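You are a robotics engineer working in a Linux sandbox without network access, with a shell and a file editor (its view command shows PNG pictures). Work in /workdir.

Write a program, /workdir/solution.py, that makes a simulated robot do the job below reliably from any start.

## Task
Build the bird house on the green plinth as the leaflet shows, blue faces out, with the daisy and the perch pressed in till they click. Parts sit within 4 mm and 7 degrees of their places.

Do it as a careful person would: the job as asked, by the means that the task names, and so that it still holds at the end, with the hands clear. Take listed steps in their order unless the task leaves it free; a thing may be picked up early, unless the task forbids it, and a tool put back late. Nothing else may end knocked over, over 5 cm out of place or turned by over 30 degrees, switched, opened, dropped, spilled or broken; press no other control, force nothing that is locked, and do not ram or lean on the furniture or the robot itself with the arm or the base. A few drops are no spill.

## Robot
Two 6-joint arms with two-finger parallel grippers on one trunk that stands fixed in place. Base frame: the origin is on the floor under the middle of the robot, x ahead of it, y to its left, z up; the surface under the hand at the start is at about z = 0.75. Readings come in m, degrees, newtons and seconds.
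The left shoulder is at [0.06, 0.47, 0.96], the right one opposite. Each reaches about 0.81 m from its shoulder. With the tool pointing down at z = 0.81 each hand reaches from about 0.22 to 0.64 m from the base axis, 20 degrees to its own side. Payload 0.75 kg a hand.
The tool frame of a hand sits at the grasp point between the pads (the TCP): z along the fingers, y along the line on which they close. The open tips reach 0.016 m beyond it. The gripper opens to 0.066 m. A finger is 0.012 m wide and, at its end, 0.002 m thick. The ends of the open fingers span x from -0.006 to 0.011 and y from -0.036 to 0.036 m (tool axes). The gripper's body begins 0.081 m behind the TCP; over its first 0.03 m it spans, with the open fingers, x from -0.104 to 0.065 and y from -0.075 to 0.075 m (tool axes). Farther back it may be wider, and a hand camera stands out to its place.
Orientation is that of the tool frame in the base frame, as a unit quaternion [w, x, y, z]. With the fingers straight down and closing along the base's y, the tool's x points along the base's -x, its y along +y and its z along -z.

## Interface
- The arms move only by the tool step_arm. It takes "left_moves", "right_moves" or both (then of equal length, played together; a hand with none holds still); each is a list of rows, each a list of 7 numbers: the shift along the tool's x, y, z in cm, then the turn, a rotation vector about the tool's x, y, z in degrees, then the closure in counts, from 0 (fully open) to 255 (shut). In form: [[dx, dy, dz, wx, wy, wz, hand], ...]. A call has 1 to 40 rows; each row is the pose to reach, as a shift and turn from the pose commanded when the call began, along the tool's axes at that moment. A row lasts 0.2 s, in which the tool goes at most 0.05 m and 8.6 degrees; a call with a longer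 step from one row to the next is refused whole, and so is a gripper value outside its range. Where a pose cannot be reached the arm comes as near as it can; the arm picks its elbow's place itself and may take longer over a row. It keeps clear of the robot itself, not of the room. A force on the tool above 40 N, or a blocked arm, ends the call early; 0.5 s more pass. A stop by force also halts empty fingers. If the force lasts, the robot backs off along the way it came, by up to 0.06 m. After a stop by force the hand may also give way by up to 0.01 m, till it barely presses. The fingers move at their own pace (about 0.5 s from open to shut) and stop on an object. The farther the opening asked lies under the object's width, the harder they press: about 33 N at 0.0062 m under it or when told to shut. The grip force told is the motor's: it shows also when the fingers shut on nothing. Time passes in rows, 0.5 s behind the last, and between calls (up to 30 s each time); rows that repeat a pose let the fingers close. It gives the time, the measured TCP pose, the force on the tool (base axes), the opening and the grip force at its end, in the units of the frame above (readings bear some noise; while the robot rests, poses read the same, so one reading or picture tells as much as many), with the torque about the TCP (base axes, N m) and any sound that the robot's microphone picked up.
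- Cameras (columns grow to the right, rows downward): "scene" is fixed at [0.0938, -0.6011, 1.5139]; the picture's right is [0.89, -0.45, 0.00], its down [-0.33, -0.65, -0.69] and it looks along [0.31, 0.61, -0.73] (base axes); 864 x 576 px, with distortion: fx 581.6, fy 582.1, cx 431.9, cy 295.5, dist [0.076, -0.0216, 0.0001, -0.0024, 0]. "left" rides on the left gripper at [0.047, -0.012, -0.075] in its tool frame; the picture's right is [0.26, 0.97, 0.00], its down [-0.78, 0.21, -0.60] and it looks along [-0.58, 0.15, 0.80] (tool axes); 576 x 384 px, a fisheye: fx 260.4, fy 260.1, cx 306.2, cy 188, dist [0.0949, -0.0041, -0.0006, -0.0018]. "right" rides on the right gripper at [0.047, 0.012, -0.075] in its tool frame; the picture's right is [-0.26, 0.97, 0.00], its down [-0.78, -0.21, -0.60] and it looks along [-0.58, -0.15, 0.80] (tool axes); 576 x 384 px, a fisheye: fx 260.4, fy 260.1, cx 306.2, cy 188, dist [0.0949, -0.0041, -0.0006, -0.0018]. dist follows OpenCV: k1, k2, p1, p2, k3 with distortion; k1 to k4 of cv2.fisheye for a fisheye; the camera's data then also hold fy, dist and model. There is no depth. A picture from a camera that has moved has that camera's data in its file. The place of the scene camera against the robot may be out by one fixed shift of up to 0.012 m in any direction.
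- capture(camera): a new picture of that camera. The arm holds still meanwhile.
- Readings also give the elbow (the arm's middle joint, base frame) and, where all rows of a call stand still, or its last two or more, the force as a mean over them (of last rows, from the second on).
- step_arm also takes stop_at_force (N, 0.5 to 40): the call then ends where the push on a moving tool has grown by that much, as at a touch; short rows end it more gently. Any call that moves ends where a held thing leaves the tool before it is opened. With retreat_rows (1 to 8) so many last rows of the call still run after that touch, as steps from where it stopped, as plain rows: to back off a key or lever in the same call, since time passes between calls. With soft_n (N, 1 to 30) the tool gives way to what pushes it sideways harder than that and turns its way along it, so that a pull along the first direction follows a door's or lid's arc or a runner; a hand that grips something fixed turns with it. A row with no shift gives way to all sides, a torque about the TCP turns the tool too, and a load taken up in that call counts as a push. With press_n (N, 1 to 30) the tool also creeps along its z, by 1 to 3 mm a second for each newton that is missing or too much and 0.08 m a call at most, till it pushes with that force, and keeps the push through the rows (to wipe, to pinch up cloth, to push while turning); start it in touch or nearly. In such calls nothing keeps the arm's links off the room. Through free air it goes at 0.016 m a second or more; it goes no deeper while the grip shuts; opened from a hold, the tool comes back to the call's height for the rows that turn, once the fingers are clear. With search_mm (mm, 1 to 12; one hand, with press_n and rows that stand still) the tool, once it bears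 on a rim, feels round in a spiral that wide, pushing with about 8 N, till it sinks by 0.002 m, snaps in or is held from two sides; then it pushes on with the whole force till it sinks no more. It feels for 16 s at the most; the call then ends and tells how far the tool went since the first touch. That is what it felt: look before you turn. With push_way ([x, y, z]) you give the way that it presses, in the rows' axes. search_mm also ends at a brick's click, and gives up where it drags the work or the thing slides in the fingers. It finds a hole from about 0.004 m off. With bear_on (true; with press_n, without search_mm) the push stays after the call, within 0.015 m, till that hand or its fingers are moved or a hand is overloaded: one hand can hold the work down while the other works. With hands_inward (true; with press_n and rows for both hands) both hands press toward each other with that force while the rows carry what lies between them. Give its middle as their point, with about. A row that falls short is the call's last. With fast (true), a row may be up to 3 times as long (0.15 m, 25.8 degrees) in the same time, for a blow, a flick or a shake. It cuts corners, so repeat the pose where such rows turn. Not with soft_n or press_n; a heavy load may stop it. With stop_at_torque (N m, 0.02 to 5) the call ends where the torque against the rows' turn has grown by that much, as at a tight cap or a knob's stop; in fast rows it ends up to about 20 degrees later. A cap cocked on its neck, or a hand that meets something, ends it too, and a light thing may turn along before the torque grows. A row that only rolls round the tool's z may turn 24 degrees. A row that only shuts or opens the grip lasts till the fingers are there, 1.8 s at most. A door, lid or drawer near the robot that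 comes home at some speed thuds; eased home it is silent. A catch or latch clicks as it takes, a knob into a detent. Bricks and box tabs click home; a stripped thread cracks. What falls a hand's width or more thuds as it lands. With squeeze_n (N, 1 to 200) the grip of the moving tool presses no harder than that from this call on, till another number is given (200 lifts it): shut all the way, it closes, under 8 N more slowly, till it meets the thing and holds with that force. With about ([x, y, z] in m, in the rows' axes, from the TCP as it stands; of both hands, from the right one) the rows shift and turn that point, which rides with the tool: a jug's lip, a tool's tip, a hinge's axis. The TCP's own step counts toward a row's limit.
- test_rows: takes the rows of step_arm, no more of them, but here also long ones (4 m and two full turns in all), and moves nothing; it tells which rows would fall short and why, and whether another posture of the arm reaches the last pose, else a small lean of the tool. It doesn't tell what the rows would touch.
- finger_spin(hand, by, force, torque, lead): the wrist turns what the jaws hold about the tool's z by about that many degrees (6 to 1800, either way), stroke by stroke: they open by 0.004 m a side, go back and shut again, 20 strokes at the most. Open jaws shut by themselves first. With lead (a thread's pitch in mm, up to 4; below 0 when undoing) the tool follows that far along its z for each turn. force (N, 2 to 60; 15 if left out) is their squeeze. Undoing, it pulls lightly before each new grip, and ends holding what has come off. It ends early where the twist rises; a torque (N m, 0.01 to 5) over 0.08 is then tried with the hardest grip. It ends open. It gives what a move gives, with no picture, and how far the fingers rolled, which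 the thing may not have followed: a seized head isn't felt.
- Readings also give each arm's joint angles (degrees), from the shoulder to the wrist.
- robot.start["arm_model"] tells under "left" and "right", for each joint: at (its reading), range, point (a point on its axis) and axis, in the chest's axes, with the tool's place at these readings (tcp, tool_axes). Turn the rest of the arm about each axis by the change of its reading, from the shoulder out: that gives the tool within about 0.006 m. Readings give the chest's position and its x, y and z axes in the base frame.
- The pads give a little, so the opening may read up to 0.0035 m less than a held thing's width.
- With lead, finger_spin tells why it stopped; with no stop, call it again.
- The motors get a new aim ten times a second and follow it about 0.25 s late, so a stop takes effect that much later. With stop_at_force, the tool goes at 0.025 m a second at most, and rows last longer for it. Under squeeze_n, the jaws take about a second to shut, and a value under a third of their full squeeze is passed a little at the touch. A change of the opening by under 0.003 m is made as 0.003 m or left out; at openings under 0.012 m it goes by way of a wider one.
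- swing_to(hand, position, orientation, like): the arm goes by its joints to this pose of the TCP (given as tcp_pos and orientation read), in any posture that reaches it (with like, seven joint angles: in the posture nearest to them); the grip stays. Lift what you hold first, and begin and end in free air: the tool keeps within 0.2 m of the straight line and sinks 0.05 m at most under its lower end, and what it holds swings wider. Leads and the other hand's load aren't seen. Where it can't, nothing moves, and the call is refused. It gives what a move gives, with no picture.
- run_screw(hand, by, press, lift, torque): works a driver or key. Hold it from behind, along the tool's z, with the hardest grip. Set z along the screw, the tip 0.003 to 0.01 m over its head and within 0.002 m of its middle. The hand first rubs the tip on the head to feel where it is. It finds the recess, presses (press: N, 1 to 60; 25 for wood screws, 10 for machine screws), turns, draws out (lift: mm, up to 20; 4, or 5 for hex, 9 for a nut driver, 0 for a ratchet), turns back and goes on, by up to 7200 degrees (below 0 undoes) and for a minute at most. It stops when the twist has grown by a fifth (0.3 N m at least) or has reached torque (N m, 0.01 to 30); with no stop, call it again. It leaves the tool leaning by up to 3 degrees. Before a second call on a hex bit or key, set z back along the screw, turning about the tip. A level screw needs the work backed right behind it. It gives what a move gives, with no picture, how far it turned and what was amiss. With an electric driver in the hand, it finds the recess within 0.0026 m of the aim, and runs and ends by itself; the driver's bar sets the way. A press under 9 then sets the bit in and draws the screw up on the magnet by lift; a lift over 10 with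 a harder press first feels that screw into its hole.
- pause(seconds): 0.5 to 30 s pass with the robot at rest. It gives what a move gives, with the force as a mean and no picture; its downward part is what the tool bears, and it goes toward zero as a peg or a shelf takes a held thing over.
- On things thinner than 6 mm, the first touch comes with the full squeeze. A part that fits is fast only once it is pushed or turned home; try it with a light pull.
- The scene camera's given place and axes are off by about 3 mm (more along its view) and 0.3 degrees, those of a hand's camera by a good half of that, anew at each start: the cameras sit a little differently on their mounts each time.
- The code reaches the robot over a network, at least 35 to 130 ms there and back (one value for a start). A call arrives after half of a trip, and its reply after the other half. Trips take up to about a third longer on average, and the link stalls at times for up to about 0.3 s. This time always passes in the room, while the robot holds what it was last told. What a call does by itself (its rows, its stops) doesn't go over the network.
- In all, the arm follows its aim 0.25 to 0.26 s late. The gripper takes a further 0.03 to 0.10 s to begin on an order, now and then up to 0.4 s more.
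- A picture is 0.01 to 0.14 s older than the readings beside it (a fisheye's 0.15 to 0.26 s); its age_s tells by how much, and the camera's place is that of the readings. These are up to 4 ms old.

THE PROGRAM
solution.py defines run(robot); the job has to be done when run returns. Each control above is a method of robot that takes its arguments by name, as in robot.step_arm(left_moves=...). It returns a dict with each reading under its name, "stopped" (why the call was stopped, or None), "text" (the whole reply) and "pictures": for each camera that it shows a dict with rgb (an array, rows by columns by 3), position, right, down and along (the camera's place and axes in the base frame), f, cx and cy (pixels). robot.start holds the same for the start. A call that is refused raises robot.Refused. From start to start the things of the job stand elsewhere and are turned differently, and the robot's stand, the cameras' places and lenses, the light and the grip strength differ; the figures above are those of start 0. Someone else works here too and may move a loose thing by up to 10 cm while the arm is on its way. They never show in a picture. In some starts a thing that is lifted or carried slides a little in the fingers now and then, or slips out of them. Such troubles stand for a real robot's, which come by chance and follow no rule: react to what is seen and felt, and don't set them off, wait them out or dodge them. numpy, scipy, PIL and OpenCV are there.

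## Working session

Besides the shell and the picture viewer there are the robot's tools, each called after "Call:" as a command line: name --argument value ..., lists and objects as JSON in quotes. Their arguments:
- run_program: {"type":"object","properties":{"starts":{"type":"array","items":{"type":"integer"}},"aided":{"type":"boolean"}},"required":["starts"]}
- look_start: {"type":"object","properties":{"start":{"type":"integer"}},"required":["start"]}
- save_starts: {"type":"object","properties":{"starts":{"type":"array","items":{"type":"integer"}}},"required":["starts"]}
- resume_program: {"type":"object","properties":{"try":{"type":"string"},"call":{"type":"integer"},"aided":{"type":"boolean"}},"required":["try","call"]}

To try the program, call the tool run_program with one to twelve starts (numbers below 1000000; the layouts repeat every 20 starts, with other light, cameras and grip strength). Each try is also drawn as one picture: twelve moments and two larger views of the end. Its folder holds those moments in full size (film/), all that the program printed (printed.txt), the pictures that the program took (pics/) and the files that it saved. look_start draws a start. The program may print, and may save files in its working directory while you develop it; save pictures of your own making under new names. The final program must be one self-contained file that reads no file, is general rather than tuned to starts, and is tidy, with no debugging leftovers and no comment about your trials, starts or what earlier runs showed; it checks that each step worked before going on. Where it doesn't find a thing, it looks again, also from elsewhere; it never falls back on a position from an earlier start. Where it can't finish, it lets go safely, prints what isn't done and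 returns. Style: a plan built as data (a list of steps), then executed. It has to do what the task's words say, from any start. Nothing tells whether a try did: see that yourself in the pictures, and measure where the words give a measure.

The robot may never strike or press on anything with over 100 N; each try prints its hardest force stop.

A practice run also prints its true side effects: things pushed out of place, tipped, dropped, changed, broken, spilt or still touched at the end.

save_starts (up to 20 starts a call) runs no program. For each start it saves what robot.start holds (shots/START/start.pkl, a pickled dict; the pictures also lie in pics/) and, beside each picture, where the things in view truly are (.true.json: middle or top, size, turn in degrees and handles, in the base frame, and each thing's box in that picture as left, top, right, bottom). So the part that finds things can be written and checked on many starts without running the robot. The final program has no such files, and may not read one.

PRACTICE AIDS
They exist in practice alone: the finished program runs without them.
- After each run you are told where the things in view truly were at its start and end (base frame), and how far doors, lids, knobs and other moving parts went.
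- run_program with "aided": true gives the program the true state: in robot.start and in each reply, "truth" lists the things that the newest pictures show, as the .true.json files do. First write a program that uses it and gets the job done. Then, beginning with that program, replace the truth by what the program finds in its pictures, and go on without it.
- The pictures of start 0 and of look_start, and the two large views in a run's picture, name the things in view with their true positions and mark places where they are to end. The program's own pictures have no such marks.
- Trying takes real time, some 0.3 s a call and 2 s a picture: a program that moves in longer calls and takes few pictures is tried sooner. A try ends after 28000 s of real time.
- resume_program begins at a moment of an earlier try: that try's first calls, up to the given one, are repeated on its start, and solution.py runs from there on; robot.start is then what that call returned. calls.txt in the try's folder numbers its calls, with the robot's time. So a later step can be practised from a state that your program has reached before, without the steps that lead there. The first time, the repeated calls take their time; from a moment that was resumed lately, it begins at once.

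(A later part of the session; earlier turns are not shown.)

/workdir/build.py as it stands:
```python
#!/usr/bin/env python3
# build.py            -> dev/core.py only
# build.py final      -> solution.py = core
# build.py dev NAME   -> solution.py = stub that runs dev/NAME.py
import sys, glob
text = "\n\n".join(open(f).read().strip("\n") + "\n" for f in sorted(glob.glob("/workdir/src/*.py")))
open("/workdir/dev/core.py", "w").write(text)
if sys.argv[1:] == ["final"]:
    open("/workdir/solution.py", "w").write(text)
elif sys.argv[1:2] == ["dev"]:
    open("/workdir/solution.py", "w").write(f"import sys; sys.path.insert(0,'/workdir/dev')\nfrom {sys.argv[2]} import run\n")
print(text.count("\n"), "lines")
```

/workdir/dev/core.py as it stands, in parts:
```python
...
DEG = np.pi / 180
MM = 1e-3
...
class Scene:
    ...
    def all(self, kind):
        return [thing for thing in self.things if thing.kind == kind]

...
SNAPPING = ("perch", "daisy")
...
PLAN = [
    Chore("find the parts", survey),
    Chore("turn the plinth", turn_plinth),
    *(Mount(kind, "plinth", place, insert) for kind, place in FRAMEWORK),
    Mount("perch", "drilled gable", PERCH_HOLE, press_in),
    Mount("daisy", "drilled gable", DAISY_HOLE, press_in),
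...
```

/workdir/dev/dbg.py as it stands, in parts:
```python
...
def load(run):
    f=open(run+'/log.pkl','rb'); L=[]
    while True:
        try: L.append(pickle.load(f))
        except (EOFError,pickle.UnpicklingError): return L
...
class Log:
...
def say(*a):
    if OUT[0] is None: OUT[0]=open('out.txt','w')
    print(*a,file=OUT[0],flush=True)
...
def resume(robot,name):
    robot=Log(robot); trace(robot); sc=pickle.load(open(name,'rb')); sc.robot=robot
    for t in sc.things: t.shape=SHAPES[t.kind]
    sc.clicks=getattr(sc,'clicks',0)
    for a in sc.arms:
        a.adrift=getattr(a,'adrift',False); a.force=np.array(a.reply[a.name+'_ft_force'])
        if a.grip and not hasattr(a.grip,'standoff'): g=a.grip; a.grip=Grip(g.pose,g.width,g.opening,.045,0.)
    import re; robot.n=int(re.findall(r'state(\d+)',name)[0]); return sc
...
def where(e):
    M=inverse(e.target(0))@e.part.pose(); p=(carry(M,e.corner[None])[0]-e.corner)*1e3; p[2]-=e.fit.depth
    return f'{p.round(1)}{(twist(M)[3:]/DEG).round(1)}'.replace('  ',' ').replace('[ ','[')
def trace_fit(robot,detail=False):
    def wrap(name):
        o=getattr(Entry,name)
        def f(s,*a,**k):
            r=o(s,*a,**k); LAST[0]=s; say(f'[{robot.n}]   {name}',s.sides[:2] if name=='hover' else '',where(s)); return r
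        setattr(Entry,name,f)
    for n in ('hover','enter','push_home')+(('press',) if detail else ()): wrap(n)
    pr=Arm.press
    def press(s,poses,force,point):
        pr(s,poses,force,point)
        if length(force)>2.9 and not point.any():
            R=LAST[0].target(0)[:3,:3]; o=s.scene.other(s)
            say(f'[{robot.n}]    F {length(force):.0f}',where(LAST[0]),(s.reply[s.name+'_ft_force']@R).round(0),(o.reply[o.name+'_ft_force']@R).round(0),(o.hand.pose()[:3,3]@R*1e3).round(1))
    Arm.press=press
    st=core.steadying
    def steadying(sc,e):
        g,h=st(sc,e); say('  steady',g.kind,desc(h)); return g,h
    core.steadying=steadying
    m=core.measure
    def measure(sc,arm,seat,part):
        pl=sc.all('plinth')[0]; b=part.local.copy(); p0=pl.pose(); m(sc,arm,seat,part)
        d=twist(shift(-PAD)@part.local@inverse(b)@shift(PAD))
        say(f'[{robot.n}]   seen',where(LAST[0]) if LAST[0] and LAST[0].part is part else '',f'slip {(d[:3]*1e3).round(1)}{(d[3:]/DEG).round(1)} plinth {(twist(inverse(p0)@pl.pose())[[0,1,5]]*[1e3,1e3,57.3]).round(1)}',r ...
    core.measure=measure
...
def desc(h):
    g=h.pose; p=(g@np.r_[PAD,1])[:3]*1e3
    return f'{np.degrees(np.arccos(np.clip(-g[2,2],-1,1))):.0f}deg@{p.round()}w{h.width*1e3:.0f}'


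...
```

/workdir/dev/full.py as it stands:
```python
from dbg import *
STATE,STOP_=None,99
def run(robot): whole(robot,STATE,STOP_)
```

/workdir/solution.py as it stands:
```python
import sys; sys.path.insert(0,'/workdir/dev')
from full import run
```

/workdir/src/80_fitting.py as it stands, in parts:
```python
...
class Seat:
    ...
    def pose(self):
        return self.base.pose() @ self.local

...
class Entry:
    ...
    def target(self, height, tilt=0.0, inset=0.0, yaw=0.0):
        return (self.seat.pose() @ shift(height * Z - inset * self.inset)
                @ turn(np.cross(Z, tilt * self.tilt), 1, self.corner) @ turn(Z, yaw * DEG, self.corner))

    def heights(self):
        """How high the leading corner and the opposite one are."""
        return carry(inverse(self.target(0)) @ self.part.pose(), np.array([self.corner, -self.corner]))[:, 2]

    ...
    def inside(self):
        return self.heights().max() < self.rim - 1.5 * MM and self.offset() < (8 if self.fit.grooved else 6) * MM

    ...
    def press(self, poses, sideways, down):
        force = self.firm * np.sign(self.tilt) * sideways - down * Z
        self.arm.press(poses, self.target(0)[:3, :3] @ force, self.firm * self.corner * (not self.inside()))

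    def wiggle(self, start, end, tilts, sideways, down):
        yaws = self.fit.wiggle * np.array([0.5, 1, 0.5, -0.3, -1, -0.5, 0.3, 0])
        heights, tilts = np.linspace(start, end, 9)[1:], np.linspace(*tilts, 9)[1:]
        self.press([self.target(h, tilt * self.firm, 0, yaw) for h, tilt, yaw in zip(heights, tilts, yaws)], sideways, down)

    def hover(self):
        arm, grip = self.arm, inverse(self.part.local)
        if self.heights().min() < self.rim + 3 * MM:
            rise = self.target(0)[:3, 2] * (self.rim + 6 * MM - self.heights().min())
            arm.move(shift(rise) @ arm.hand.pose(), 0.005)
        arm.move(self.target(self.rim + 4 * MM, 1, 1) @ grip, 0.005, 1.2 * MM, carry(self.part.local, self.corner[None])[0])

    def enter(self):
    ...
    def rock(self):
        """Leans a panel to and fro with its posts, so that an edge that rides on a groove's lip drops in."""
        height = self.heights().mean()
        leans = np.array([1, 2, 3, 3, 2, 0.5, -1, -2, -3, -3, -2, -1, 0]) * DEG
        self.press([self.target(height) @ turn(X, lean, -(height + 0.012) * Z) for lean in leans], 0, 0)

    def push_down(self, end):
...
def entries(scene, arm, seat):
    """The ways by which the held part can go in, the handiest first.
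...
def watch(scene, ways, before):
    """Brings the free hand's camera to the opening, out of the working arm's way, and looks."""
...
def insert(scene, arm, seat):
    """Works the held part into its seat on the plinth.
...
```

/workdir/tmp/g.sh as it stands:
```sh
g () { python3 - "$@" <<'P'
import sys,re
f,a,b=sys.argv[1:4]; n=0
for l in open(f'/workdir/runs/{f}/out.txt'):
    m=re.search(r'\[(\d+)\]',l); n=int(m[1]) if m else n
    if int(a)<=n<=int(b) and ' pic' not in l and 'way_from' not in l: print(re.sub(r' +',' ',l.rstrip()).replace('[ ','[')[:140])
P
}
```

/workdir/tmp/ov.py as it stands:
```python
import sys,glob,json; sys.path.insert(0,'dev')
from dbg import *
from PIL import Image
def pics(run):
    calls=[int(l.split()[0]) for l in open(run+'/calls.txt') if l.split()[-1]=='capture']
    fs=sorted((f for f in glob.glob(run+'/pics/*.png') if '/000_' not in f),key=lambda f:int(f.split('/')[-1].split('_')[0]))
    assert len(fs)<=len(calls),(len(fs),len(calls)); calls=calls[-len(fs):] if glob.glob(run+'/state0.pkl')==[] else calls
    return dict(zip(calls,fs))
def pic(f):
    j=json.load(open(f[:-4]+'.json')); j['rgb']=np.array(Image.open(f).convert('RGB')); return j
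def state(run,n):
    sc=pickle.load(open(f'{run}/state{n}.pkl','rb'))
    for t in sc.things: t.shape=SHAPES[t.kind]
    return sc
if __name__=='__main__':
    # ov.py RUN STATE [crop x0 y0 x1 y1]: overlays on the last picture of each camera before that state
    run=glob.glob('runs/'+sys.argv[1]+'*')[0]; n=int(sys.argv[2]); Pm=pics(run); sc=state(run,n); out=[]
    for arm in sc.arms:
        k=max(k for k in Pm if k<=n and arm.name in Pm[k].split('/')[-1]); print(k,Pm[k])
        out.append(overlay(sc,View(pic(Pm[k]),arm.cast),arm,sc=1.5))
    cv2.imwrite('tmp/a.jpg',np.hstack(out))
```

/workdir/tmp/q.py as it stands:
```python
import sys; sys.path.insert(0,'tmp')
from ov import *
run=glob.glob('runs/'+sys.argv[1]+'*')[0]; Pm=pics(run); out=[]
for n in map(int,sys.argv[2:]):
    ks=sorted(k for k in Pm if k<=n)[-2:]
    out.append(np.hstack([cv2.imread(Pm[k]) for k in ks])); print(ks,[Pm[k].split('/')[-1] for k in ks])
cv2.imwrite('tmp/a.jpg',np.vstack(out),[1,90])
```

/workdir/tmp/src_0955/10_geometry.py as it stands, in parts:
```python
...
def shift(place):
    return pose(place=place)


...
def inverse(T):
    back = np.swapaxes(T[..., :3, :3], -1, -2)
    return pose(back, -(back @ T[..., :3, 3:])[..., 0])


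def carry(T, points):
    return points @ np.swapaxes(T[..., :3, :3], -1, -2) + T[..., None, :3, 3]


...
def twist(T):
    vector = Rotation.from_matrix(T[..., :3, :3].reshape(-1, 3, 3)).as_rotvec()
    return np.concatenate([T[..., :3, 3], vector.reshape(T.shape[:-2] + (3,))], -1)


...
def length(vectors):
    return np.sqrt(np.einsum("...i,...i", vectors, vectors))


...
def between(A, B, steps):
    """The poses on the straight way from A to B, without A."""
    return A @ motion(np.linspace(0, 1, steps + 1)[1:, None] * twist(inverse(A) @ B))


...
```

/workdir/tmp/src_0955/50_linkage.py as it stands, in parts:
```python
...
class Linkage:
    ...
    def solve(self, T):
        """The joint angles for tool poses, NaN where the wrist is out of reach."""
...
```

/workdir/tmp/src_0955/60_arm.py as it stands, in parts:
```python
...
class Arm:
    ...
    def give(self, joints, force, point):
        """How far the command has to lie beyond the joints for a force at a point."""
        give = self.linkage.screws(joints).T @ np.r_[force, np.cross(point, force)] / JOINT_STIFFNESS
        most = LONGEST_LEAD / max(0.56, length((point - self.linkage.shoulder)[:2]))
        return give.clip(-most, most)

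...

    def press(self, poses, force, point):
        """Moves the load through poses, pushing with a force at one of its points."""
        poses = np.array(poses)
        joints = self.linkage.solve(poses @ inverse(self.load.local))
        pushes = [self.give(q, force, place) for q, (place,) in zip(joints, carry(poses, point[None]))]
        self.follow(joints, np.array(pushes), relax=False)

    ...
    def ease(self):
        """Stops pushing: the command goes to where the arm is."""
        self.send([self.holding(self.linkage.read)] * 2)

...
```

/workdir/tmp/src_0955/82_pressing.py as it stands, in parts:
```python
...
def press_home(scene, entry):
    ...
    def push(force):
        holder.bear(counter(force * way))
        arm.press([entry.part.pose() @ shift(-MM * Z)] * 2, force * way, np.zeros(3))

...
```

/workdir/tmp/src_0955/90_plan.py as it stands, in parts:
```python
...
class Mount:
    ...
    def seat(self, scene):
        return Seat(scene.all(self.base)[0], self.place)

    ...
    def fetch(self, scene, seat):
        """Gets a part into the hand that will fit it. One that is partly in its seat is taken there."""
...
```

```bash
cd /workdir; grep -n "\.press(" src/* dev/dbg.py; python3 - <<'E'
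import sys; sys.path.insert(0,'tmp'); from ed import sub
sub('80','''self.target(0)[:3, :3] @ force, self.firm * self.corner * (not self.inside()))''','''self.target(0)[:3, :3] @ force)''')
sub('82','''force * way, np.zeros(3))''','''force * way)''')
sub('60','''    def press(self, poses, force, point):
        """Moves the load through poses, pushing with a force at one of its points."""
        poses = np.array(poses)
        joints = self.linkage.solve(poses @ inverse(self.load.local))
        pushes = [self.give(q, force, place) for q, (place,) in zip(joints, carry(poses, point[None]))]
''','''    def press(self, poses, force):
        """Moves the load through poses, pushing with a force at its foot."""
        joints = self.linkage.solve(np.array(poses) @ inverse(self.load.local))
        pushes = [self.give(q, force, T[:3, 3]) for q, T in zip(joints, poses)]
''')
sub('dev/dbg.py','''    def press(s,poses,force,point):
        pr(s,poses,force,point)
        if length(force)>2.9 and not point.any():''','''    def press(s,poses,force):
        pr(s,poses,force)
        if length(force)>5.9 and s.load.kind in SNAPPING:''')
sub('dev/dbg.py',"('hover','enter','push_home')","('hover','enter','rock','push_home')")
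E
cat src/79*; cat go.sh
```

```text
src/80_fitting.py:103:        self.arm.press(poses, self.target(0)[:3, :3] @ force, self.firm * self.corner * (not self.inside()))
src/80_fitting.py:108:        self.press([self.target(h, tilt * self.firm, 0, yaw) for h, tilt, yaw in zip(heights, tilts, yaws)], sideways, down)
src/80_fitting.py:120:            self.press(between(self.part.pose(), self.target(floor, 1, 1), 3), 0, down)
src/80_fitting.py:124:            self.press(between(self.part.pose(), self.target(floor, Y, Y - X), 4), 0, 1)
src/80_fitting.py:133:        self.press([self.target(height) @ turn(X, lean, -(height + 0.012) * Z) for lean in leans], 0, 0)
src/80_fitting.py:143:                self.press([self.target(h) for h in np.linspace(height, height - step, 4)[1:]], 0, 2)
src/82_pressing.py:46:        arm.press([entry.part.pose() @ shift(-MM * Z)] * 2, force * way, np.zeros(3))
# -------------------------------------------------------------------------------- turning the plinth
# The arms are stiff along their reach and soft across it. So the plinth is first turned till the
# house's front looks toward the arm that will press the daisy in.

FRONT = at(0, -35, 26)
FRAMEWORK = [("post", at(-50, 65, 6, -90)), ("post", at(50, 65, 6, 180)), ("post", at(-50, -35, 6)), ("post", at(50, -35, 6, 90)),
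             ("wall", at(-50, 15, 26, -90)), ("wall", at(50, 15, 26, 90)),
             ("plain gable", at(0, 65, 26, 180)), ("drilled gable", FRONT)]
PERCH_HOLE, DAISY_HOLE = at(0, 2, 25) @ UPRIGHT, at(0, 2, 70) @ UPRIGHT
SOCKET_GRIPS = Grip(*map(np.array, zip(*pinches(34, X, -Z, [(np.sign(x) * 78, y, 22) for x, y in SOCKETS], range(-20, 21, 10), 0, TIP))))


def on_table(scene, x, y, yaws):
    return shift([x, y, scene.table.pose()[2, 3]]) @ turn(Z, yaws)


def turning(start, end):
    """Headings in short steps, the shorter way round."""
    angle = wrapped(end - start)
    return start + np.linspace(0, angle, int(abs(angle) / (7 * DEG)) + 2)


def best_stand(scene):
    """The pose of the plinth that suits the work best, among those that it can be turned to."""
    (plinth,), (daisy,), boards = scene.all("plinth"), scene.all("daisy"), scene.all("left board") + scene.all("right board")
    arm, grips, stands = scene.arms[int(daisy.middle()[1] < plinth.middle()[1])], GRIPS["daisy"], []
    things = [thing for thing in scene.things if thing.known and thing is not plinth]
    around = [(thing.shape, thing.pose()) for thing in things]
    staying = scene.fixtures(plinth, daisy, *(thing for thing in things if thing.kind in dict(FRAMEWORK)))
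    picks = holding_costs(scene.fixtures(daisy), arm, grips, lifting(daisy)).min(1).clip(0, 3 * HAND_OVER)
    x0, y0, _ = np.mean([board.middle() for board in boards], axis=0)
    for x, askew in product(x0 + np.arange(-0.06, 0.07, 0.02), np.arange(-30, 46, 15) * DEG):
        yaw = np.arctan2(*([x, y0, 0] - arm.linkage.shoulder)[1::-1]) - 90 * DEG + askew
        ys, yaws = y0 + np.arange(-0.04, 0.04, 0.003), turning(heading(plinth.pose()), yaw)
        sweeps = np.array([shift(4 * MM * Z) @ on_table(scene, x, y, yaws) for y in ys])
        gaps = clearance([(plinth.shape, sweeps.reshape(-1, 4, 4))], around, -FAR).reshape(len(ys), -1)
        rooms = (np.exp(-gaps.min(1) / 0.004) + 2 * np.exp(-gaps[:, -1] / 0.006)) / 2
        T = on_table(scene, x, ys[rooms.argmin()], yaw)
        house = [(plinth.shape, T)] + [(SHAPES[kind], T @ seat) for kind, seat in FRAMEWORK]
        seats = holding_costs(staying + house, arm, grips, rising(T @ FRONT @ DAISY_HOLE, 0, 0.02)).min(1)
        stands.append(((picks + seats).min() + rooms.min() + (askew / (30 * DEG)) ** 2 + 25 * abs(x - 0.365), T))
    return min(stands, key=lambda stand: stand[0])[1]


def stroke(scene, plinth, track):
    """An arm, a grip, and as much of a track as the arm can slide the plinth along."""
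    for strokes in range(1, 5):
        part = track[:len(track) // strokes + 1]
        costs = np.array([holding_costs(scene.fixtures(plinth), arm, SOCKET_GRIPS, part) for arm in scene.arms])
        costs += 3 * (1 + SOCKET_GRIPS.pose[:, 2, 2]) ** 0.5
        if costs.min() < 2.5 + strokes:
            i, k = np.unravel_index(costs.argmin(), costs.shape)
            return scene.arms[i], SOCKET_GRIPS[k], part
    raise Trouble("neither hand can move the plinth")


def drag(arm, track):
    """Slides the load along a track. The soft waist is led by as much as it lags."""
    lead = np.zeros(6)
    for joints in arm.linkage.solve(track @ inverse(arm.load.local)):
        lead[0] = np.clip(lead[0] + 0.7 * arm.follow(joints[None], lead, relax=False)[0], -4 * DEG, 4 * DEG)


def turn_plinth(scene):
    (plinth,), goal = scene.all("plinth"), best_stand(scene)
    for _ in range(7):
        start = plinth.pose()
        way, angle = apart(start, goal)
        if way < 0.012 and angle < 6 * DEG:
            return
        turns = on_table(scene, *goal[:2, 3], turning(heading(start), heading(goal)))
        arm, grip, track = stroke(scene, plinth, np.r_[[start], between(start, turns[0], int(way / 0.01) + 1), turns])
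        take(scene, arm, plinth, grip)
        try:
            drag(arm, track[1:])
        finally:
            set_down(scene, plinth, plinth.pose())
            let_go(arm)
        for thing in scene.things:
            if thing.parent is scene.table:
                thing.loosen(SLIDE, axes_of(thing.shape, thing.pose()))
        sight_of(scene, arm, plinth)
        look_round(scene, plinth.middle(), 0.3, 2, [plinth], arm, doubtful=[plinth])
    raise Trouble("the plinth does not come round")
#!/bin/bash
# go.sh [STOP]  |  go.sh RUNDIRPREFIX CALL [STOP] : whole run from the start / from a saved state, stopping before step STOP
if [ -z "$2" ]; then v="None,${1:-99}"; else v="'$(ls -d /workdir/runs/$1*)/state$2.pkl',${3:-99}"; fi
sed -i "s#^STATE,STOP_=.*#STATE,STOP_=$v#" /workdir/dev/full.py
cd /workdir && ./build.py dev full && python3 -c "
import sys; sys.path.insert(0,'dev'); import full"
```

```bash
cd /workdir; cat > dev/exp11.py <<'E'
from dbg import *
def run(robot):
    sc=resume(robot,'/workdir/runs/042_start30/state488.pkl'); robot=sc.robot
    step=PLAN[9]; seat=step.seat(sc); way=step.fetch(sc,seat); arm=way.arm; seat.local=seat.local@way.symmetry
    say('arm',arm.name,desc(arm.grip))
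    pl=sc.all('plinth')[0]; last=[None]
    robot.hook=lambda r: last.__setitem__(0,r.get('truth') or last[0])
    def splay():
        measure(sc,arm,seat,arm.load)
        P_=[(carry(inverse(pl.pose()),np.array([t['centre']]))[0]*1e3,t['tilt']) for t in last[0] if 'post' in t['name']]
        P_=sorted([(p[:2].round(0).tolist(),t) for p,t in P_ if p[1]<0])
        mine=[(inverse(pl.pose())@t.pose()) for t in sc.all('post')]
        return f'{P_[1][0][0]-P_[0][0][0]:.0f} t{P_[0][1]}{P_[1][1]}' if len(P_)==2 else '?', [(M[:2,2]/DEG).round(1).tolist() for M in sorted(mine,key=lambda M:M[0,3]) if M[1,3]<0]
    e=entries(sc,arm,seat)[0]; e.hover(); before=[]; watch(sc,entries(sc,arm,seat),before); ways=entries(sc,arm,seat); say(len(ways))
    for k,off in enumerate([0,0,0,0,4.5,4.5,4.5,4.5,5.5,5.5,-1.5,1.5,-1.5,1.5]):
        e=ways[k%len(ways)]; home=shift(e.sides*[off*MM,0,0])
        e.hover(); measure(sc,arm,seat,e.part)
        if off>3:
            e.hover(); floor=e.rim-MM
            e.press(between(e.part.pose(),e.target(floor,1,1),3),0,1)
            seat.local=seat.local@home
            e.press(between(e.part.pose(),e.target(floor,1,0),4),0,1)
            for tilts in ((1,0.66),(0.66,0.33),(0.33,0),(0,0)):
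                floor=max(0,min(floor,e.heights()[0]-MM)); e.wiggle(floor,floor,tilts,1,1)
        else:
            seat.local=seat.local@home; e.hover(); e.enter()
        arm.ease(); seat.local=seat.local@inverse(home); measure(sc,arm,seat,e.part)
        say(f'T{robot.n}',off,e.sides[:2],'in',where(e),e.inside())
        if e.inside():
            e.push_down(0.038); arm.ease(); a=splay(); wa=where(e); p0=pl.pose(); e.rock(); arm.ease(); b=splay()
            say('T    before',*a,wa,'\nT    after',*b,where(e),'plinth',(twist(inverse(p0)@pl.pose())[[0,1,5]]*[1e3,1e3,57.3]).round(1))
E
./build.py dev exp11; cat solution.py
```

```text
2417 lines
import sys; sys.path.insert(0,'/workdir/dev')
from exp11 import run
```

Call:
resume_program --try "042_start30" --call 488 --aided true

```text
start 30: the program ran to its end; ended at 1641 s after 483 calls; force stops 0; side effects: house front is still touched; picture: runs/047_start30/film.png
truly, at the start (base frame, m): bird house plinth middle [0.404, 0.037, 0.763], turned -85.0 degrees; grooved post middle [0.364, 0.295, 0.82], turned -84.0 degrees; grooved post middle [0.443, 0.304, 0.82], turned 6.0 degrees; grooved post middle [0.371, 0.231, 0.82], turned -84.0 degrees; grooved post middle [0.45, 0.24, 0.82], turned -174.0 degrees; side wall middle [0.318, 0.411, 0.81], turned -84.0 degrees; side wall middle [0.366, 0.416, 0.81], turned -84.0 degrees; drilled gable middle [0.418, 0.422, 0.841], turned -84.0 degrees; plain gable middle [0.463, 0.427, 0.841], turned -84.0 degrees; picket fence middle [0.42, -0.335, 0.792], turned -90.0 degrees; picket fence middle [0.473, -0.335, 0.792], turned -90.0 degrees; pitched roof middle [0.435, -0.175, 0.809], turned -90.0 degrees; daisy ring middle [0.319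, -0.392, 0.765], turned 78.0 degrees; perch peg middle [0.386, -0.413, 0.758], turned -97.0 degrees; parts board middle [0.415, -0.235, 0.761], turned -90.0 degrees; leaflet middle [0.65, -0.19, 0.883], turned -90.0 degrees
truly, at the end (base frame, m): bird house plinth middle [0.363, 0.048, 0.763], turned -18.0 degrees; grooved post middle [0.4, -0.001, 0.813], turned 72.0 degrees; grooved post middle [0.431, 0.094, 0.814], turned 162.0 degrees; grooved post middle [0.305, 0.03, 0.813], turned -18.0 degrees; grooved post middle [0.336, 0.126, 0.814], turned -108.0 degrees; side wall middle [0.321, 0.079, 0.823], turned -108.0 degrees; side wall middle [0.416, 0.048, 0.823], turned 72.0 degrees; drilled gable middle [0.352, 0.014, 0.887], turned -18.0 degrees; plain gable middle [0.384, 0.11, 0.854], turned 162.0 degrees; picket fence middle [0.42, -0.335, 0.792], turned -90.0 degrees; picket fence middle [0.473, -0.335, 0.792], turned -90.0 degrees; pitched roof middle [0.435, -0.175, 0.809], turned -90.0 degrees; daisy ring middle [0.319, -0.392, 0.765], turned 78.0 degrees; perch peg middle [0.386, -0.413, 0.758], turned -97.0 degrees; parts board middle [0.415, -0.235, 0.761], turned -90.0 degrees; leaflet middle [0.65, -0.19, 0.883], turned -90.0 degrees
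```

```bash
cd /workdir; grep -v ' pic' runs/047_start30/out.txt | sed 's/  */ /g; s/\[ /[/g'; cat runs/047_start30/printed.txt | tail -5
```

```text
arm left 15deg@[0. 0. 132.]w6
2
T528 0 [1 1] in [0.2 2.9 -19.6][0. 0.4 0.3] True
T before 101 t10 [[-1.0, -0.0], [-0.1, 0.7]] [-2.1 0.9 -60.2][0.2 0.5 0.2] 
T after 101 t10 [[-0.9, 0.2], [0.1, 0.7]] [-1.9 0.8 -60.5][0.2 -0.1 -0. ] plinth [0. 0.1 -0. ]
T563 0 [-1 1] in [2.6 0.3 -17.7][-0.3 -0.2 0.3] True
T before 101 t20 [[-1.1, -0.1], [0.3, 0.1]] [-2.5 1.2 -59.2][0.3 0.6 -0.2] 
T after 100 t00 [[-0.1, -0.3], [0.1, -0.0]] [0.1 -1. -59.2][0. 0. 0.2] plinth [0.2 -0.1 -0. ]
T595 0 [1 1] in [0.2 2.9 -20.5][0.1 0.2 0.6] True
T before 101 t21 [[-0.7, 0.0], [0.2, 0.6]] [-2.2 1.4 -60.5][0.4 0.6 0.1] 
T after 100 t00 [[0.2, -0.3], [0.2, 0.3]] [-0.1 0.1 -60.6][0.3 0.1 -0. ] plinth [0.1 0.1 -0. ]
T629 0 [-1 1] in [2.6 0.2 -18.8][-0.2 -0.1 0.3] True
T before 100 t11 [[0.1, -0.7], [0.2, -0.8]] [0.5 -1.4 -58.4][-0.1 0.2 -0.1] 
T after 100 t00 [[0.3, -0.5], [0.1, -0.3]] [-0.5 0.2 -59.2][0.1 0.1 0.3] plinth [0. -0. -0.]
T660 4.5 [1 1] in [4.1 2.3 -21.8][0.1 0.5 0.2] True
T before 103 t22 [[-0.9, -0.8], [1.5, 0.3]] [2.4 1.1 -57. ][-0.1 -0.1 0.3] 
T after 100 t00 [[0.3, -0.6], [1.0, 0.2]] [0.1 -0.3 -55.5][0.2 -0. 0.3] plinth [0.1 0.1 -0.1]
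T693 4.5 [-1 1] in [-3. 1.4 -14.8][-0.2 0. 0.2] True
T before 100 t00 [[0.1, -0.4], [0.2, -0.0]] [-1.1 0.6 -58.2][0.2 0.4 0.2] 
T after 100 t00 [[0.3, -0.5], [0.1, -0.2]] [-0.7 0.1 -57.8][0.2 0.1 0.2] plinth [-0. -0.1 0. ]
T727 4.5 [1 1] in [3.9 2.6 -19.1][0.2 0.5 0.3] True
T before 102 t02 [[-0.7, -0.7], [1.9, 0.6]] [3. 0.5 -55.6][0.3 -0.5 -0.1] 
T after 100 t00 [[0.2, -0.6], [1.9, 0.0]] [-0.6 -0. -56. ][0. 0. 0.1] plinth [0. -0. -0.]
T757 4.5 [-1 1] in [-3.3 2.4 -16.2][0.2 0.1 0.4] True
T before 100 t11 [[-0.1, -0.1], [0.2, 0.4]] [-1.7 1.5 -59.1][0.2 0.5 -0.1] 
T after 100 t00 [[0.3, -0.6], [0.2, -0.2]] [0. 0.2 -59.9][0.2 -0.1 0.1] plinth [0.1 -0.1 0. ]
T790 5.5 [1 1] in [2.1 3.5 -20.6][0.3 0.8 0.1] True
T before 103 t22 [[-1.3, -0.8], [1.4, 1.2]] [2.3 1.7 -57.3][0. -0.4 0.3] 
T after 100 t00 [[0.0, -0.6], [0.4, 0.5]] [0.2 -0. -57.5][0.2 -0.1 0.1] plinth [-0.1 0. -0. ]
T820 5.5 [-1 1] in [-2. 1.1 -16.8][-0.2 -0.5 0.4] True
T before 101 t21 [[-1.0, -0.4], [0.3, 0.4]] [-2.4 1.2 -59.5][0.4 0.6 0. ] 
T after 100 t00 [[0.2, -0.6], [0.1, 0.2]] [0.7 -0.4 -61.5][0.2 -0.1 0.1] plinth [0.1 -0. -0. ]
T855 -1.5 [1 1] in [0.9 2.1 -21.5][0.1 0.1 0.4] True
T before 100 t00 [[0.4, -0.6], [0.2, -0.1]] [-0.1 -1.3 -62.1][0.1 -0. -0.3] 
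T after 100 t00 [[0.2, -0.8], [0.2, -0.3]] [0.1 -0.3 -62.2][0.2 0. 0.3] plinth [0.2 0.1 -0. ]
T890 1.5 [-1 1] in [0.5 0.2 -21.9][-0.2 0. 0.2] True
T before 100 t00 [[0.4, -0.5], [0.2, 0.0]] [-0.7 0.8 -58.6][0.4 0.1 0. ] 
T after 100 t00 [[0.4, -0.7], [0.2, -0.1]] [-0.2 -0.7 -56.9][0.4 0.1 0.1] plinth [-0. -0. 0.]
T925 -1.5 [1 1] in [1.4 0.5 -24.4][-0.2 0. 0.2] True
T before 99 t00 [[0.4, -0.5], [0.1, 0.2]] [-0.8 1. -58.4][0.3 0.4 0.1] 
T after 100 t10 [[-0.3, -0.8], [0.2, -0.2]] [-1.7 -0.1 -58.9][0.3 0. 0.3] plinth [0. -0.1 -0.1]
T959 1.5 [-1 1] in [0.2 0.3 -20.1][-0.2 -0. 0.2] True
T before 100 t10 [[-0.0, -0.4], [0.2, 0.3]] [-1.6 1. -60. ][0.4 0.4 -0.1] 
T after 100 t00 [[0.3, -0.7], [0.1, -0.1]] [-0.5 0.1 -61.2][0.3 0. 0. ] plinth [0.1 -0. -0. ]
```

```bash
cd /workdir; . tmp/g.sh; g 046_start54 517 730; echo; g 046_start59 0 140 | head -40; grep -n "pic" runs/046_start54/out.txt | awk -F'[][]' '$2>=600 && $2<=636' | cut -c1-220
```

```text
[517] seen [-0.2 0.4 -94.2][-0.2 -0.1 0.2] slip [-0.2 0.2 0.6][-0.2 -0.1 0.2] plinth [0.3 0.1 -0. ]
 final 0.9mm 0.3deg
=== [517] 1154s step 10 fit a perch to the drilled gable cpu 134
[540] seen slip [0.5 0.2 -1.1][-0.1 0.3 0.1] plinth [-0.2 -0.2 -0.1] [-0.06 0.44 0.91]mm [0.01 -0.2 0.63]deg
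[545] seen slip [-0.1 0. 0.2][0. -0.4 -0. ] plinth [0.3 -0.1 -0. ] [-0.01 0.48 0.93]mm [-0.03 -0.28 0.54]deg
[547] hover [0.7 -1.23] [-1.4 3. 3.6][11.1 6.4 0.1]
 steady plain gable 15deg@[0. 0. 132.]w6
[563] seen [-1.1 4.1 4.1][10.8 6.3 0.3] slip [0. -0. 0.][0. -0.1 -0. ] plinth [-0. 0.1 0. ] [0.05 0.43 0.71]mm [0.33 -0.16 0.81]deg
[564] hover [0.7 -1.23] [-1.3 3.8 4.6][10.8 6.2 0.3]
[571] enter [9.6 -7.8 5.5][-1.6 -1.2 0.2]
[576] seen [10.3 -8.7 8.6][0.5 -0.8 0.7] slip [0.3 -0. -0.1][0. -0.7 0. ] plinth [-0.6 -3. -0.4] [0.04 0.52 1.07]mm [-1.08 0.33 0.14]deg
[579] hover [1.41 -0.01] [-3.4 0.6 4.5][0.2 12.7 0.2]
[586] enter [7.6 -2.9 -1.5][-1.1 0.5 0.1]
[591] seen [1.6 -1.6 -0.8][3. 2.4 2.4] slip [0.4 0.2 -2. ][-0.1 -5.1 -0.2] plinth [0.4 1.2 0.1] [0.06 0.87 7. ]mm [-0.51 2.79 0.34]deg
[594] hover [0.7 -1.23] [-1.9 3.8 4. ][11.4 6.3 0. ]
[600] enter [3.6 -1. 2.4][-1. -1.1 0. ]
[602] F 6 [3.2 -0.9 2. ][-0.9 -1.2 -0. ] [1. 2. 16.] [16. 18. 0.] [737.7 649.9 -195.7]
[604] F 9 [2.9 0.2 1.5][-1. -1.2 0. ] [1. 1. 22.] [15. 17. -1.] [737.9 649.7 -196.1]
[606] F 12 [1.7 0.5 -0.1][-0.8 -0.9 -0. ] [1. 0. 18.] [13. 19. -5.] [737.7 649.6 -196.3]
[608] F 15 [1.6 1.2 -1.5][-0.7 -0.9 0.1] [1. 0. 24.] [15. 18. -4.] [737.7 650. -197. ]
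[610] F 18 [1.3 2.5 -3.9][-0.5 -0.5 0.2] [1. -1. 28.] [14. 18. -8.] [737.7 650. -198. ]
[612] F 21 [-0. 4.6 -8.1][0.2 0.1 0.2] [1. -2. 27.] [16. 18. -8.] [737.7 650.3 -199.8]
[614] F 7 [0.6 6.8 -11.5][0.8 0.4 0.6] [0. 1. 20.] [5. 19. -8.] [737.9 650. -203.7]
!!! [623] 1472s the drilled gable is not where it was
 [623] 1472s recover
 [635] 1516s is_there (43s) drilled gable True
=== [635] 1516s step 10 fit a perch to the drilled gable cpu 158
 [652] 1563s hand_over (40s) [0.58 -0.8 0.05]mm [0.21 0. 0.01]deg w47.9
 [672] 1606s hand_over (42s) [0.81 0.01 -0.26]mm [-0.26 -0.32 -0.06]deg w9.5
[680] seen [4.6 -0.2 21.9][-12.4 -3.1 30.3] slip [-0.1 -0. 0.2][0. -0.3 0.1] plinth [-0.4 -0.1 0. ] [-0.94 0.11 0.53]mm [0.04 -0.05 -0.7 ]de
[684] seen [4.6 -0.5 21.5][-12.3 -3.2 30.3] slip [-0. -0. 0.][0. -0. 0.] plinth [0. -0. 0.1] [-0.93 0.03 1.12]mm [0.04 -0.11 -0.8 ]deg
[685] hover [0. 1.41] [-1.1 -3.8 4.3][-12.7 0.2 -0.2]
 steady plain gable 45deg@[22. 0. 112.]w6
[699] seen [0.4 -3.4 3.2][-12.6 0. -0.3] slip [-0. -0. 0.1][0. -0.1 0. ] plinth [-0.1 0.1 -0. ] [-0.85 0.11 0.81]mm [0.14 -0.04 -0.88]deg
[700] hover [0. 1.41] [0.7 -4.3 3.4][-12.7 -0. -0. ]
[708] enter [-1.5 1.4 -4.2][0.1 0.5 -0.2]
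[710] F 6 [-1.3 1.5 -4.3][0.1 0.4 -0.3] [0. 2. 12.] [17. 5. -0.] [932.6 172.3 -236.1]
[712] F 9 [-1.2 1.4 -4.5][0.1 0.7 -0.2] [1. 1. 13.] [20. 5. -3.] [932.4 172.5 -236. ]
[714] F 12 [-1.2 1.5 -5.5][-0.2 0.9 -0.5] [-1. 2. 15.] [18. 8. -5.] [932.3 172.5 -235.7]
[716] F 15 [-1.1 1.6 -5.9][-0.3 1. -0.6] [1. 1. 17.] [19. 6. -6.] [932.3 172.5 -235.4]
[717] >>> heard: snap
[718] F 18 [0. 1.9 -8.1][-0.5 0.7 -0.8] [1. 1. 22.] [20. 5. -6.] [931.9 173. -234.4]
[720] F 6 [0.3 1.8 -9.2][-0.5 0.9 -0.7] [1. 2. 13.] [21. 4. -1.] [932. 172.2 -236.8]
[730] seen [-0.1 0. -4.8][-0.1 -0.3 -0.9] slip [-0.1 -0.1 -0.1][0.2 0. -0.3] plinth [2.2 0.3 0.4] [-0.77 0.23 1.18]mm [0.14 -0.13 -0.4 ]deg
 final 0.3mm 0.3deg
=== [730] 1773s step 11 fit a daisy to the drilled gable cpu 178

=== [0] 0s step 0 find the parts cpu 2
[6] search plinth 1s [(10.9, 1, [384.0, 109.0, 764.0])]
[48] search roof 20s [(62.3, 7, [374.0, -102.0, 809.0])]
[48] search left board 17s [(72.9, 6, [354.0, 411.0, 765.0])]
[48] search right board 19s [(71.2, 8, [353.0, -163.0, 762.0])]
[48] search leaflet 14s [(19.2, 5, [611.0, -138.0, 882.0])]
[48] search lamp 14s [(13.9, 3, [549.0, -475.0, 799.0]), (7.9, 3, [463.0, -475.0, 799.0])]
[48] search daisy 9s [(22.6, 5, [286.0, -214.0, 767.0])]
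[58] search daisy 2s [(23.4, 3, [286.0, -215.0, 767.0])]
[58] search perch 14s [(8.1, 2, [331.0, -408.0, 756.0]), (6.1, 1, [362.0, -402.0, 751.0])]
[67] search perch 2s []
[76] search perch 1s []
[82] search perch 14s [(8.4, 3, [345.0, -412.0, 753.0]), (7.2, 1, [345.0, -387.0, 757.0]), (-0.0, 1, [495.0, -234.0, 760.0])]
[91] search perch 1s []
[97] search perch 11s [(4.8, 1, [350.0, -412.0, 753.0])]
 [98] TRUTH pitched roof [325. -98. 809.] -92.0 0
[103] search perch 10s [(2.9, 2, [401.0, -7.0, 760.0]), (2.4, 1, [350.0, -410.0, 760.0]), (-0.4, 1, [480.0, -15.0, 754.0])]
[109] search perch 13s [(3.4, 2, [399.0, -4.0, 755.0]), (2.1, 1, [427.0, -6.0, 756.0]), (1.2, 1, [484.0, -22.0, 758.0])]
[118] search perch 2s []
[124] search perch 13s [(1.5, 2, [482.0, -62.0, 757.0])]
[130] search perch 11s [(1.4, 1, [484.0, -92.0, 752.0]), (1.0, 1, [420.0, -6.0, 757.0]), (0.5, 1, [494.0, -33.0, 760.0])]
[136] search perch 11s [(6.2, 2, [346.0, -389.0, 756.0]), (2.8, 1, [485.0, -53.0, 758.0])]
!!! [136] 454s the perch is nowhere to be seen
 [136] 454s recover
=== [136] 454s step 0 find the parts cpu 156
291:[623] l pic plinth:151/0.88 drille:16/0.82 leftbo:104/0.06!0.9 post:65/0.99 post:70/0.86 plaing:251/0.59
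292:[623] r pic plinth:254/0.60 drille:40/0.21!0.4 perch:147/0.72 roof:61/0.47!0.9 rightb:69/0.45!0.9
295:[628] r pic plinth:130/0.90 drille:138/0.93 roof:116/1.00 leftbo:40/0.74 post:36/0.80 post:35/0.96 post:38/0.91 post:27/0.96 wall:48/0.80 wall:43/0.80 plaing:91/0.87 rightb:138/0.94 fence:43/0.81 perch:148/0.70
296:[631] r pic plinth:136/0.86 drille:138/0.98 roof:50/0.92 leftbo:59/0.87 post:15/0.74 post:59/0.99 post:51/0.66!0.2 post:44/0.98 wall:29/0.91 wall:95/0.91 rightb:17/0.74 daisy:28/0.95 perch:147/0.70
297:[635] r pic plinth:154/0.99 drille:121/0.94 roof:247/0.93 leftbo:183/0.53 post:26/0.73 post:38/0.79 post:37/0.99 wall:21/0.96 plaing:29/0.63 rightb:150/0.88 fence:77/0.96 fence:72/0.93 daisy:68/0.93 perch:146/0.70
```

```bash
cd /workdir; cat src/72* src/74*
```

```text
# -------------------------------------------------------------------------------- looking for things

def lying(height, *turns):
    return [shift(height * MM * Z) @ T for T in turns]


QUARTERS = turn(Z, np.arange(4) * 90 * DEG)
# How each loose part can rest on a level surface, and after how many degrees it looks the same.
RESTS = {
    "roof": ([SAME], 180),
    "daisy": ([SAME, *lying(17, turn(X, np.pi))], 45),
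    "perch": (lying(7.7, UPRIGHT), 360),
    "post": ([SAME, *lying(11, *UPRIGHT @ QUARTERS)], 360),
    **{kind: (lying(3, UPRIGHT, UPRIGHT.T), 360) for kind in ("wall", "plain gable", "drilled gable", "fence")},
}
PERCH_BLOCK = shift(np.array([120, -66, 16]) * MM)
TABLE_EDGE = 0.2


def ground(scene, thing, centre, reach, step):
    """A grid of the places within reach of a centre where a thing could lie."""
    xy = centre[:2] + np.array([*product(*(np.arange(-r, r, step) for r in np.broadcast_to(reach, 2)))])
    places = np.c_[xy, np.full(len(xy), scene.table.pose()[2, 3])]
    heights, tops = np.arange(1, 40, 2) * MM, np.zeros(len(xy))
    for other in scene.things if thing.kind in RESTS else ():
        if other.known and other is not thing:
            gaps = other.shape.distance(carry(inverse(other.pose()), places[:, None] + heights[:, None] * Z))
            top = np.where(gaps < ROUGH[other.kind], np.inf, 0) if other.kind in ROUGH else (gaps < 0) * (heights + MM)
            tops = np.maximum(tops, top.max(1))
    return (places + tops.clip(0, 1)[:, None] * Z)[(tops < 0.035) & (xy[:, 0] > TABLE_EDGE)]


def resting_poses(scene, thing, centre, reach):
    """The ways in which a thing may rest within reach of a centre, and how far off the best may be."""
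    rests, period = RESTS.get(thing.kind, ([SAME], 360))
    step = 0.003 + 0.06 * thing.shape.size
    angle = min(15 * DEG, 1.5 * step / thing.shape.size)
    centred = [shift(-carry(T, thing.shape.middle[None])[0] * [1, 1, 0]) @ T for T in rests]
    turns = (turn(Z, np.arange(0, period * DEG, angle))[:, None] @ np.array(centred)).reshape(-1, 4, 4)
    poses = (shift(ground(scene, thing, centre, reach, step))[:, None] @ turns).reshape(-1, 4, 4)
    deviations = np.r_[step / 2, step / 2, 0.002, 8 * DEG, 8 * DEG, angle / 2]
    return poses, deviations * (1 if thing.kind in RESTS else LEVEL)


def axes_of(shape, T):
    """The base frame's axes, at the middle of a shape."""
    return shift(carry(T, shape.middle[None])[..., 0, :])


def evidence(shape, T, deviations, sights):
    """Fits a shape near pose T in several pictures: the total score, and the poses of the good fits."""
    into = adjoint(inverse(T) @ axes_of(shape, T))
    covariance = into * np.square(deviations + spread(1.5, 0.4)) @ into.T
    fits = [(view.fit(shape, eye @ T, eye @ T, covariance, screens, (5, 3.5, 2.5, 2)), eye) for view, eye, screens in sights]
    good = sorted((fit for fit in fits if fit[0].good), key=lambda fit: -fit[0].score)
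    return sum(match.score for match, _ in fits), [inverse(eye) @ match.pose for match, eye in good]


def search(scene, thing, photos, centre, reach, shape=None):
    """The places where pictures seem to show a thing at rest, as (score, good fits), the best first."""
    shape = shape or thing.shape
    poses, deviations = resting_poses(scene, thing, centre, reach)
    if not len(poses):
        return []
    sights = [photo.sight(scene.in_sight(thing)) for photo in photos]

    def scatter(poses):
        axes = axes_of(shape, poses)
        return axes @ motion(scene.dice.normal(size=(len(poses), 6)) * deviations) @ inverse(axes) @ poses

    count = 24 if shape.size < 0.1 else 8
    guesses = [*shortlist(shape, poses, sights, count, 0.012 + 0.03 * shape.size, scatter)]
    guesses += [board.pose() @ PERCH_BLOCK for board in scene.all("right board") if thing.kind == "perch"]
    places = []
    for score, fits in sorted((evidence(shape, T, deviations, sights) for T in guesses), key=lambda find: -find[0]):
        if fits and all(apart(fits[0], other[0], shape.middle)[0] > shape.size for _, other in places):
            places.append((score, fits))
    return places


def set_down(scene, thing, T, doubt=3):
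    """Notes that a thing rests at about pose T. A loose part may lie askew on an edge."""
    if thing.shape.round:
        T = T @ turn(Z, np.arctan2(-T[2, 0], T[2, 1]))
    if thing.kind in RESTS:
        thing.put(scene.table, T, spread(doubt, doubt * 0.05 / thing.shape.size), axes_of(thing.shape, T))
    else:
        flat = shift([*T[:2, 3], scene.table.pose()[2, 3]]) @ turn(Z, heading(T))
        thing.put(scene.table, flat, spread(doubt, doubt / 2) * LEVEL)


def look_round(scene, point, distance, count, things=(), arm=None, places=None, doubtful=()):
    """Pictures from several sides of things or places about a point, by default with the nearer arm."""
    arm, before, photos = arm or scene.arms[int(point[1] < 0)], [], []
    scene.park(scene.other(arm))
    for _ in range(count):
        before.append(scene.face(arm, point, distance, things, before, places))
        photos += scene.observe([arm], doubtful)
    return photos


def look_further(scene, thing, photos, centre, reach):
    """Pictures of the places that the pictures so far show least."""
    places = ground(scene, thing, centre, reach, 0.02) + 0.008 * Z
    if not len(places):
        raise Trouble(f"the {thing.kind} is off the table")
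    shown = np.zeros(len(places))
    for view, eye, screens in (photo.sight(scene.in_sight(thing)) for photo in photos):
        points = carry(eye, places)
        shown += view.visible(points, screens) * np.minimum(1, (0.27 / length(points)) ** 2)
    near = length(places[:, None] - places) < 0.08
    need = 0.4 ** shown * np.exp(-length(places[:, :2] - centre[:2]) / np.max(reach))
    best = np.argmax(near @ need * scene.dice.uniform(0.7, 1, len(places)))
    wanted = scene.dice.choice(places, 60, p=need * near[best] / (need @ near[best]))
    return look_round(scene, wanted.mean(0), 0.16 + 1.5 * thing.shape.size ** 2 / 0.1, 2, places=wanted)


def locate(scene, thing, centre, reach, photos=(), shape=None):
    """Finds a thing on the table, if need be with more pictures. A small one is then seen from close by."""
    photos, thing.known, refuted, small = list(photos), False, [], thing.shape.size < 0.1
    for attempt in range(8):
        if attempt or not photos:
            photos += look_further(scene, thing, photos, centre, reach)
        finds = [(score, fits, carry(fits[0], thing.shape.middle[None])[0])
                 for score, fits in search(scene, thing, photos[-8:], centre, reach, shape) if score > 3]
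        for score, fits, middle in [find for find in finds if all(length(find[2] - place) > 0.02 for place in refuted)][:2]:
            if small:
                close = look_round(scene, middle, 0.11 + thing.shape.size, 3, places=carry(fits[0], thing.shape.spots[::8]))
                score, fits = (search(scene, thing, close, middle, 0.015) or [(0, [])])[0]
                refuted.append(middle)
            if score > 8 and len(fits) > 1:
                return set_down(scene, thing, fits[0])
    raise Trouble(f"the {thing.kind} is nowhere to be seen")
# ------------------------------------------------------------------------------------ the first look

def at(x, y, z, degrees=0):
    return shift(np.array([x, y, z]) * MM) @ turn(Z, degrees * DEG)


WORKPLACE = np.array([0.4, 0, TABLE_HEIGHT])
PANELS = ("wall", "wall", "drilled gable", "plain gable")
RACKS = {"left board": [("post", at(*xy, 13)) for xy in POST_RACK] + [("wall", at(*xy, 13)) for xy in PANEL_RACK],
         "right board": [("fence", at(*xy, 13)) for xy in FENCE_RACK]}


def calibrate(scene, arm, plinth):
    """Learns the arm's errors and the light's hue from views of the plinth, which is found on the way."""
    before, photos = [], []
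    for attempt in range(10):
        point = plinth.middle() if plinth.known else WORKPLACE + scene.dice.normal(size=3) * [0.02, 0.04, 0] * attempt
        before.append(scene.face(arm, point, 0.36, [plinth] * plinth.known, before[-3:]))
        photo, = scene.observe([arm])
        if not plinth.known:
            for score, fits in search(scene, plinth, [photo], point, 0.2)[:1]:
                if score > 7:
                    set_down(scene, plinth, fits[0], doubt=25)
                    scene.learn(photo, plinth, scene.match(photo, plinth))
        if photo.shows(plinth) and photo.matches[plinth].edges > 120:
            cells = photo.view.patches(plinth.shape, photo.matches[plinth].pose, scene.screens(arm, plinth))[0]
            arm.cast = np.median(photo.view.hues[cells], axis=0) - PAINTS[GREEN][:2]
            photos.append(photo)
        if len(photos) == 3:
            return photos
    raise Trouble(f"the {arm.name} camera does not see the plinth")


def tell_apart(scene, photos, board, parts, places, turns):
    """Settles which of the parts stands at which place of a rack, and which way round."""
    scores = {}
    for (i, place), kind in product(enumerate(places), {part.kind for part in parts}):
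        sights = [photo.sight(scene.in_sight(parts[i])) for photo in photos]
        tries = [(evidence(SHAPES[kind], board.pose() @ place @ T, spread(0.5, 1.5), sights)[0], T) for T in turns]
        scores[i, kind] = max(tries, key=lambda scored: scored[0])
    best = max(permutations(parts), key=lambda order: sum(scores[i, part.kind][0] for i, part in enumerate(order)))
    for i, part in enumerate(best):
        part.put(board, board.pose() @ places[i] @ scores[i, part.kind][1], spread(0.5, [2.5, 1, 1]))


def survey(scene):
    """Finds the plinth, then everything around it."""
    scene.things, scene.unseen = [], [(UNSEEN, SAME)]
    plinth, (left, right), photos = scene.add("plinth"), scene.arms, {}
    for arm in scene.arms:
        arm.anchor()
    for arm, side in ((left, 1), (right, -1)):
        scene.park(scene.other(arm))
        photos[arm] = calibrate(scene, arm, plinth)
        photos[arm] += look_round(scene, plinth.middle() + 0.28 * side * Y, 0.36, 3, arm=arm)
    photos[right] += look_round(scene, plinth.middle() + [0.13, -0.45, 0], 0.4, 2, arm=right)
    centre, boards = plinth.middle(), {}
    locate(scene, scene.add("roof"), centre - 0.25 * Y, 0.2, photos[right])
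    for arm, side, (kind, rack) in zip(scene.arms, (1, -1), RACKS.items()):
        board = boards[arm] = scene.add(kind)
        laden = board.shape.joined([(SHAPES[kind], T) for kind, T in rack])
        locate(scene, board, centre + 0.28 * side * Y, 0.13, photos[arm], laden)
        for (kind, T), panel in zip(rack, PANELS * 2):
            scene.add(panel if kind == "wall" else kind).put(board, board.pose() @ T, spread(0.5, [2.5, 1, 1]))
    for kind, offset in (("leaflet", (0.25, -0.23, 0)), ("lamp", (0.2, -0.55, 0))):
        thing = scene.add(kind)
        for _, fits in search(scene, thing, photos[right], centre + offset, 0.15)[:1]:
            set_down(scene, thing, fits[0])
    scene.unseen = [(STREWN, SAME), (SHAPES["perch"], boards[right].pose() @ PERCH_BLOCK)]
    for kind, reach in (("daisy", 0.2), ("perch", 0.22)):
        locate(scene, scene.add(kind), boards[right].middle() - 0.06 * Y, reach, photos[right][-6:])
    scene.unseen = []
    board, places = boards[left], [T for _, T in RACKS["left board"]]
    parts = [thing for thing in scene.things if thing.parent is board]
    for which, turns in ((slice(0, 4), QUARTERS), (slice(4, 8), QUARTERS[::2])):
        middle = np.mean([part.middle() for part in parts[which]], axis=0)
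        close = look_round(scene, middle, 0.2, 3, parts[which], left)
        tell_apart(scene, close, board, parts[which], places[which], turns)
```

```bash
cd /workdir; for r in runs/04[26]*; do echo $r $(awk '/step 10/{p=1} /step 11/{p=0} p' $r/out.txt | grep 'way_from' | sed 's/.*s) //; s/  */ /g; s/\[ /[/g' | tr '\n' '|'); done | cut -c1-260; python3 tmp/q.py 046_start54 563 576 591
```

```text
runs/042_start26 4.0 right 75deg@[0. 5. 42.]w16 > None|0.8 right 77deg@[0. 5. 41.]w16 > None|
runs/042_start28 1.6 right 50deg@[4. -1. 29.]w11 > None|1.1 right 50deg@[5. -1. 29.]w11 > None|5.0 right 49deg@[6. -2. 28.]w11 > None|
runs/042_start30 4.6 right 70deg@[-1. 5. 28.]w11 > None|1.2 right 70deg@[-2. 6. 27.]w11 > None|
runs/042_start31 14.9 right 110deg@[0. 4. 15.]w11 > 90deg@[-3. -4. 24.]w49|11.7 right 99deg@[-0. 7. 21.]w11 > 90deg@[-5. -2. 24.]w49|6.2 left 90deg@[-4. -3. 25.]w49 > 70deg@[3. 4. 28.]w11|1.2 right 71deg@[3. 5. 28.]w11 > None|
runs/042_start32 3.6 right 75deg@[1. 5. 42.]w16 > None|0.8 right 76deg@[1. 5. 42.]w16 > None|
runs/042_start33 11.4 right 45deg@[0. 4. 45.]w16 > None|1.4 right 43deg@[2. 3. 44.]w16 > None|6.1 right 34deg@[-0. -3. 38.]w16 > None|11.7 right 32deg@[-0. -3. 36.]w16 > None|13.7 right 37deg@[-1. -3. 38.]w16 > None|
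runs/046_start53 13.4 right 45deg@[0. 4. 45.]w16 > None|1.6 right 45deg@[0. 3. 44.]w16 > None|
runs/046_start54 13.3 right 90deg@[-1. 5. 41.]w16 > None|7.9 right 91deg@[-2. 6. 40.]w16 > None|13.3 right 101deg@[-1. 3. 38.]w16 > 90deg@[-3. -4. 24.]w49|6.4 left 90deg@[-3. -3. 24.]w49 > 70deg@[5. 1. 28.]w11|1.2 right 70deg@[4. 1. 28.]w11 > None|
runs/046_start55
runs/046_start56 10.6 right 60deg@[-1. 4. 30.]w11 > None|2.3 right 59deg@[-2. 7. 32.]w11 > None|
runs/046_start58 1.8 right 50deg@[-4. -2. 29.]w11 > None|1.3 right 52deg@[-4. -2. 29.]w11 > None|
runs/046_start59 5.2 right 60deg@[0. 5. 44.]w16 > None|1.0 right 63deg@[0. 4. 44.]w16 > None|
[562, 563] ['612_left.png', '613_right.png']
[575, 576] ['625_left.png', '626_right.png']
[590, 591] ['641_left.png', '642_right.png']
```

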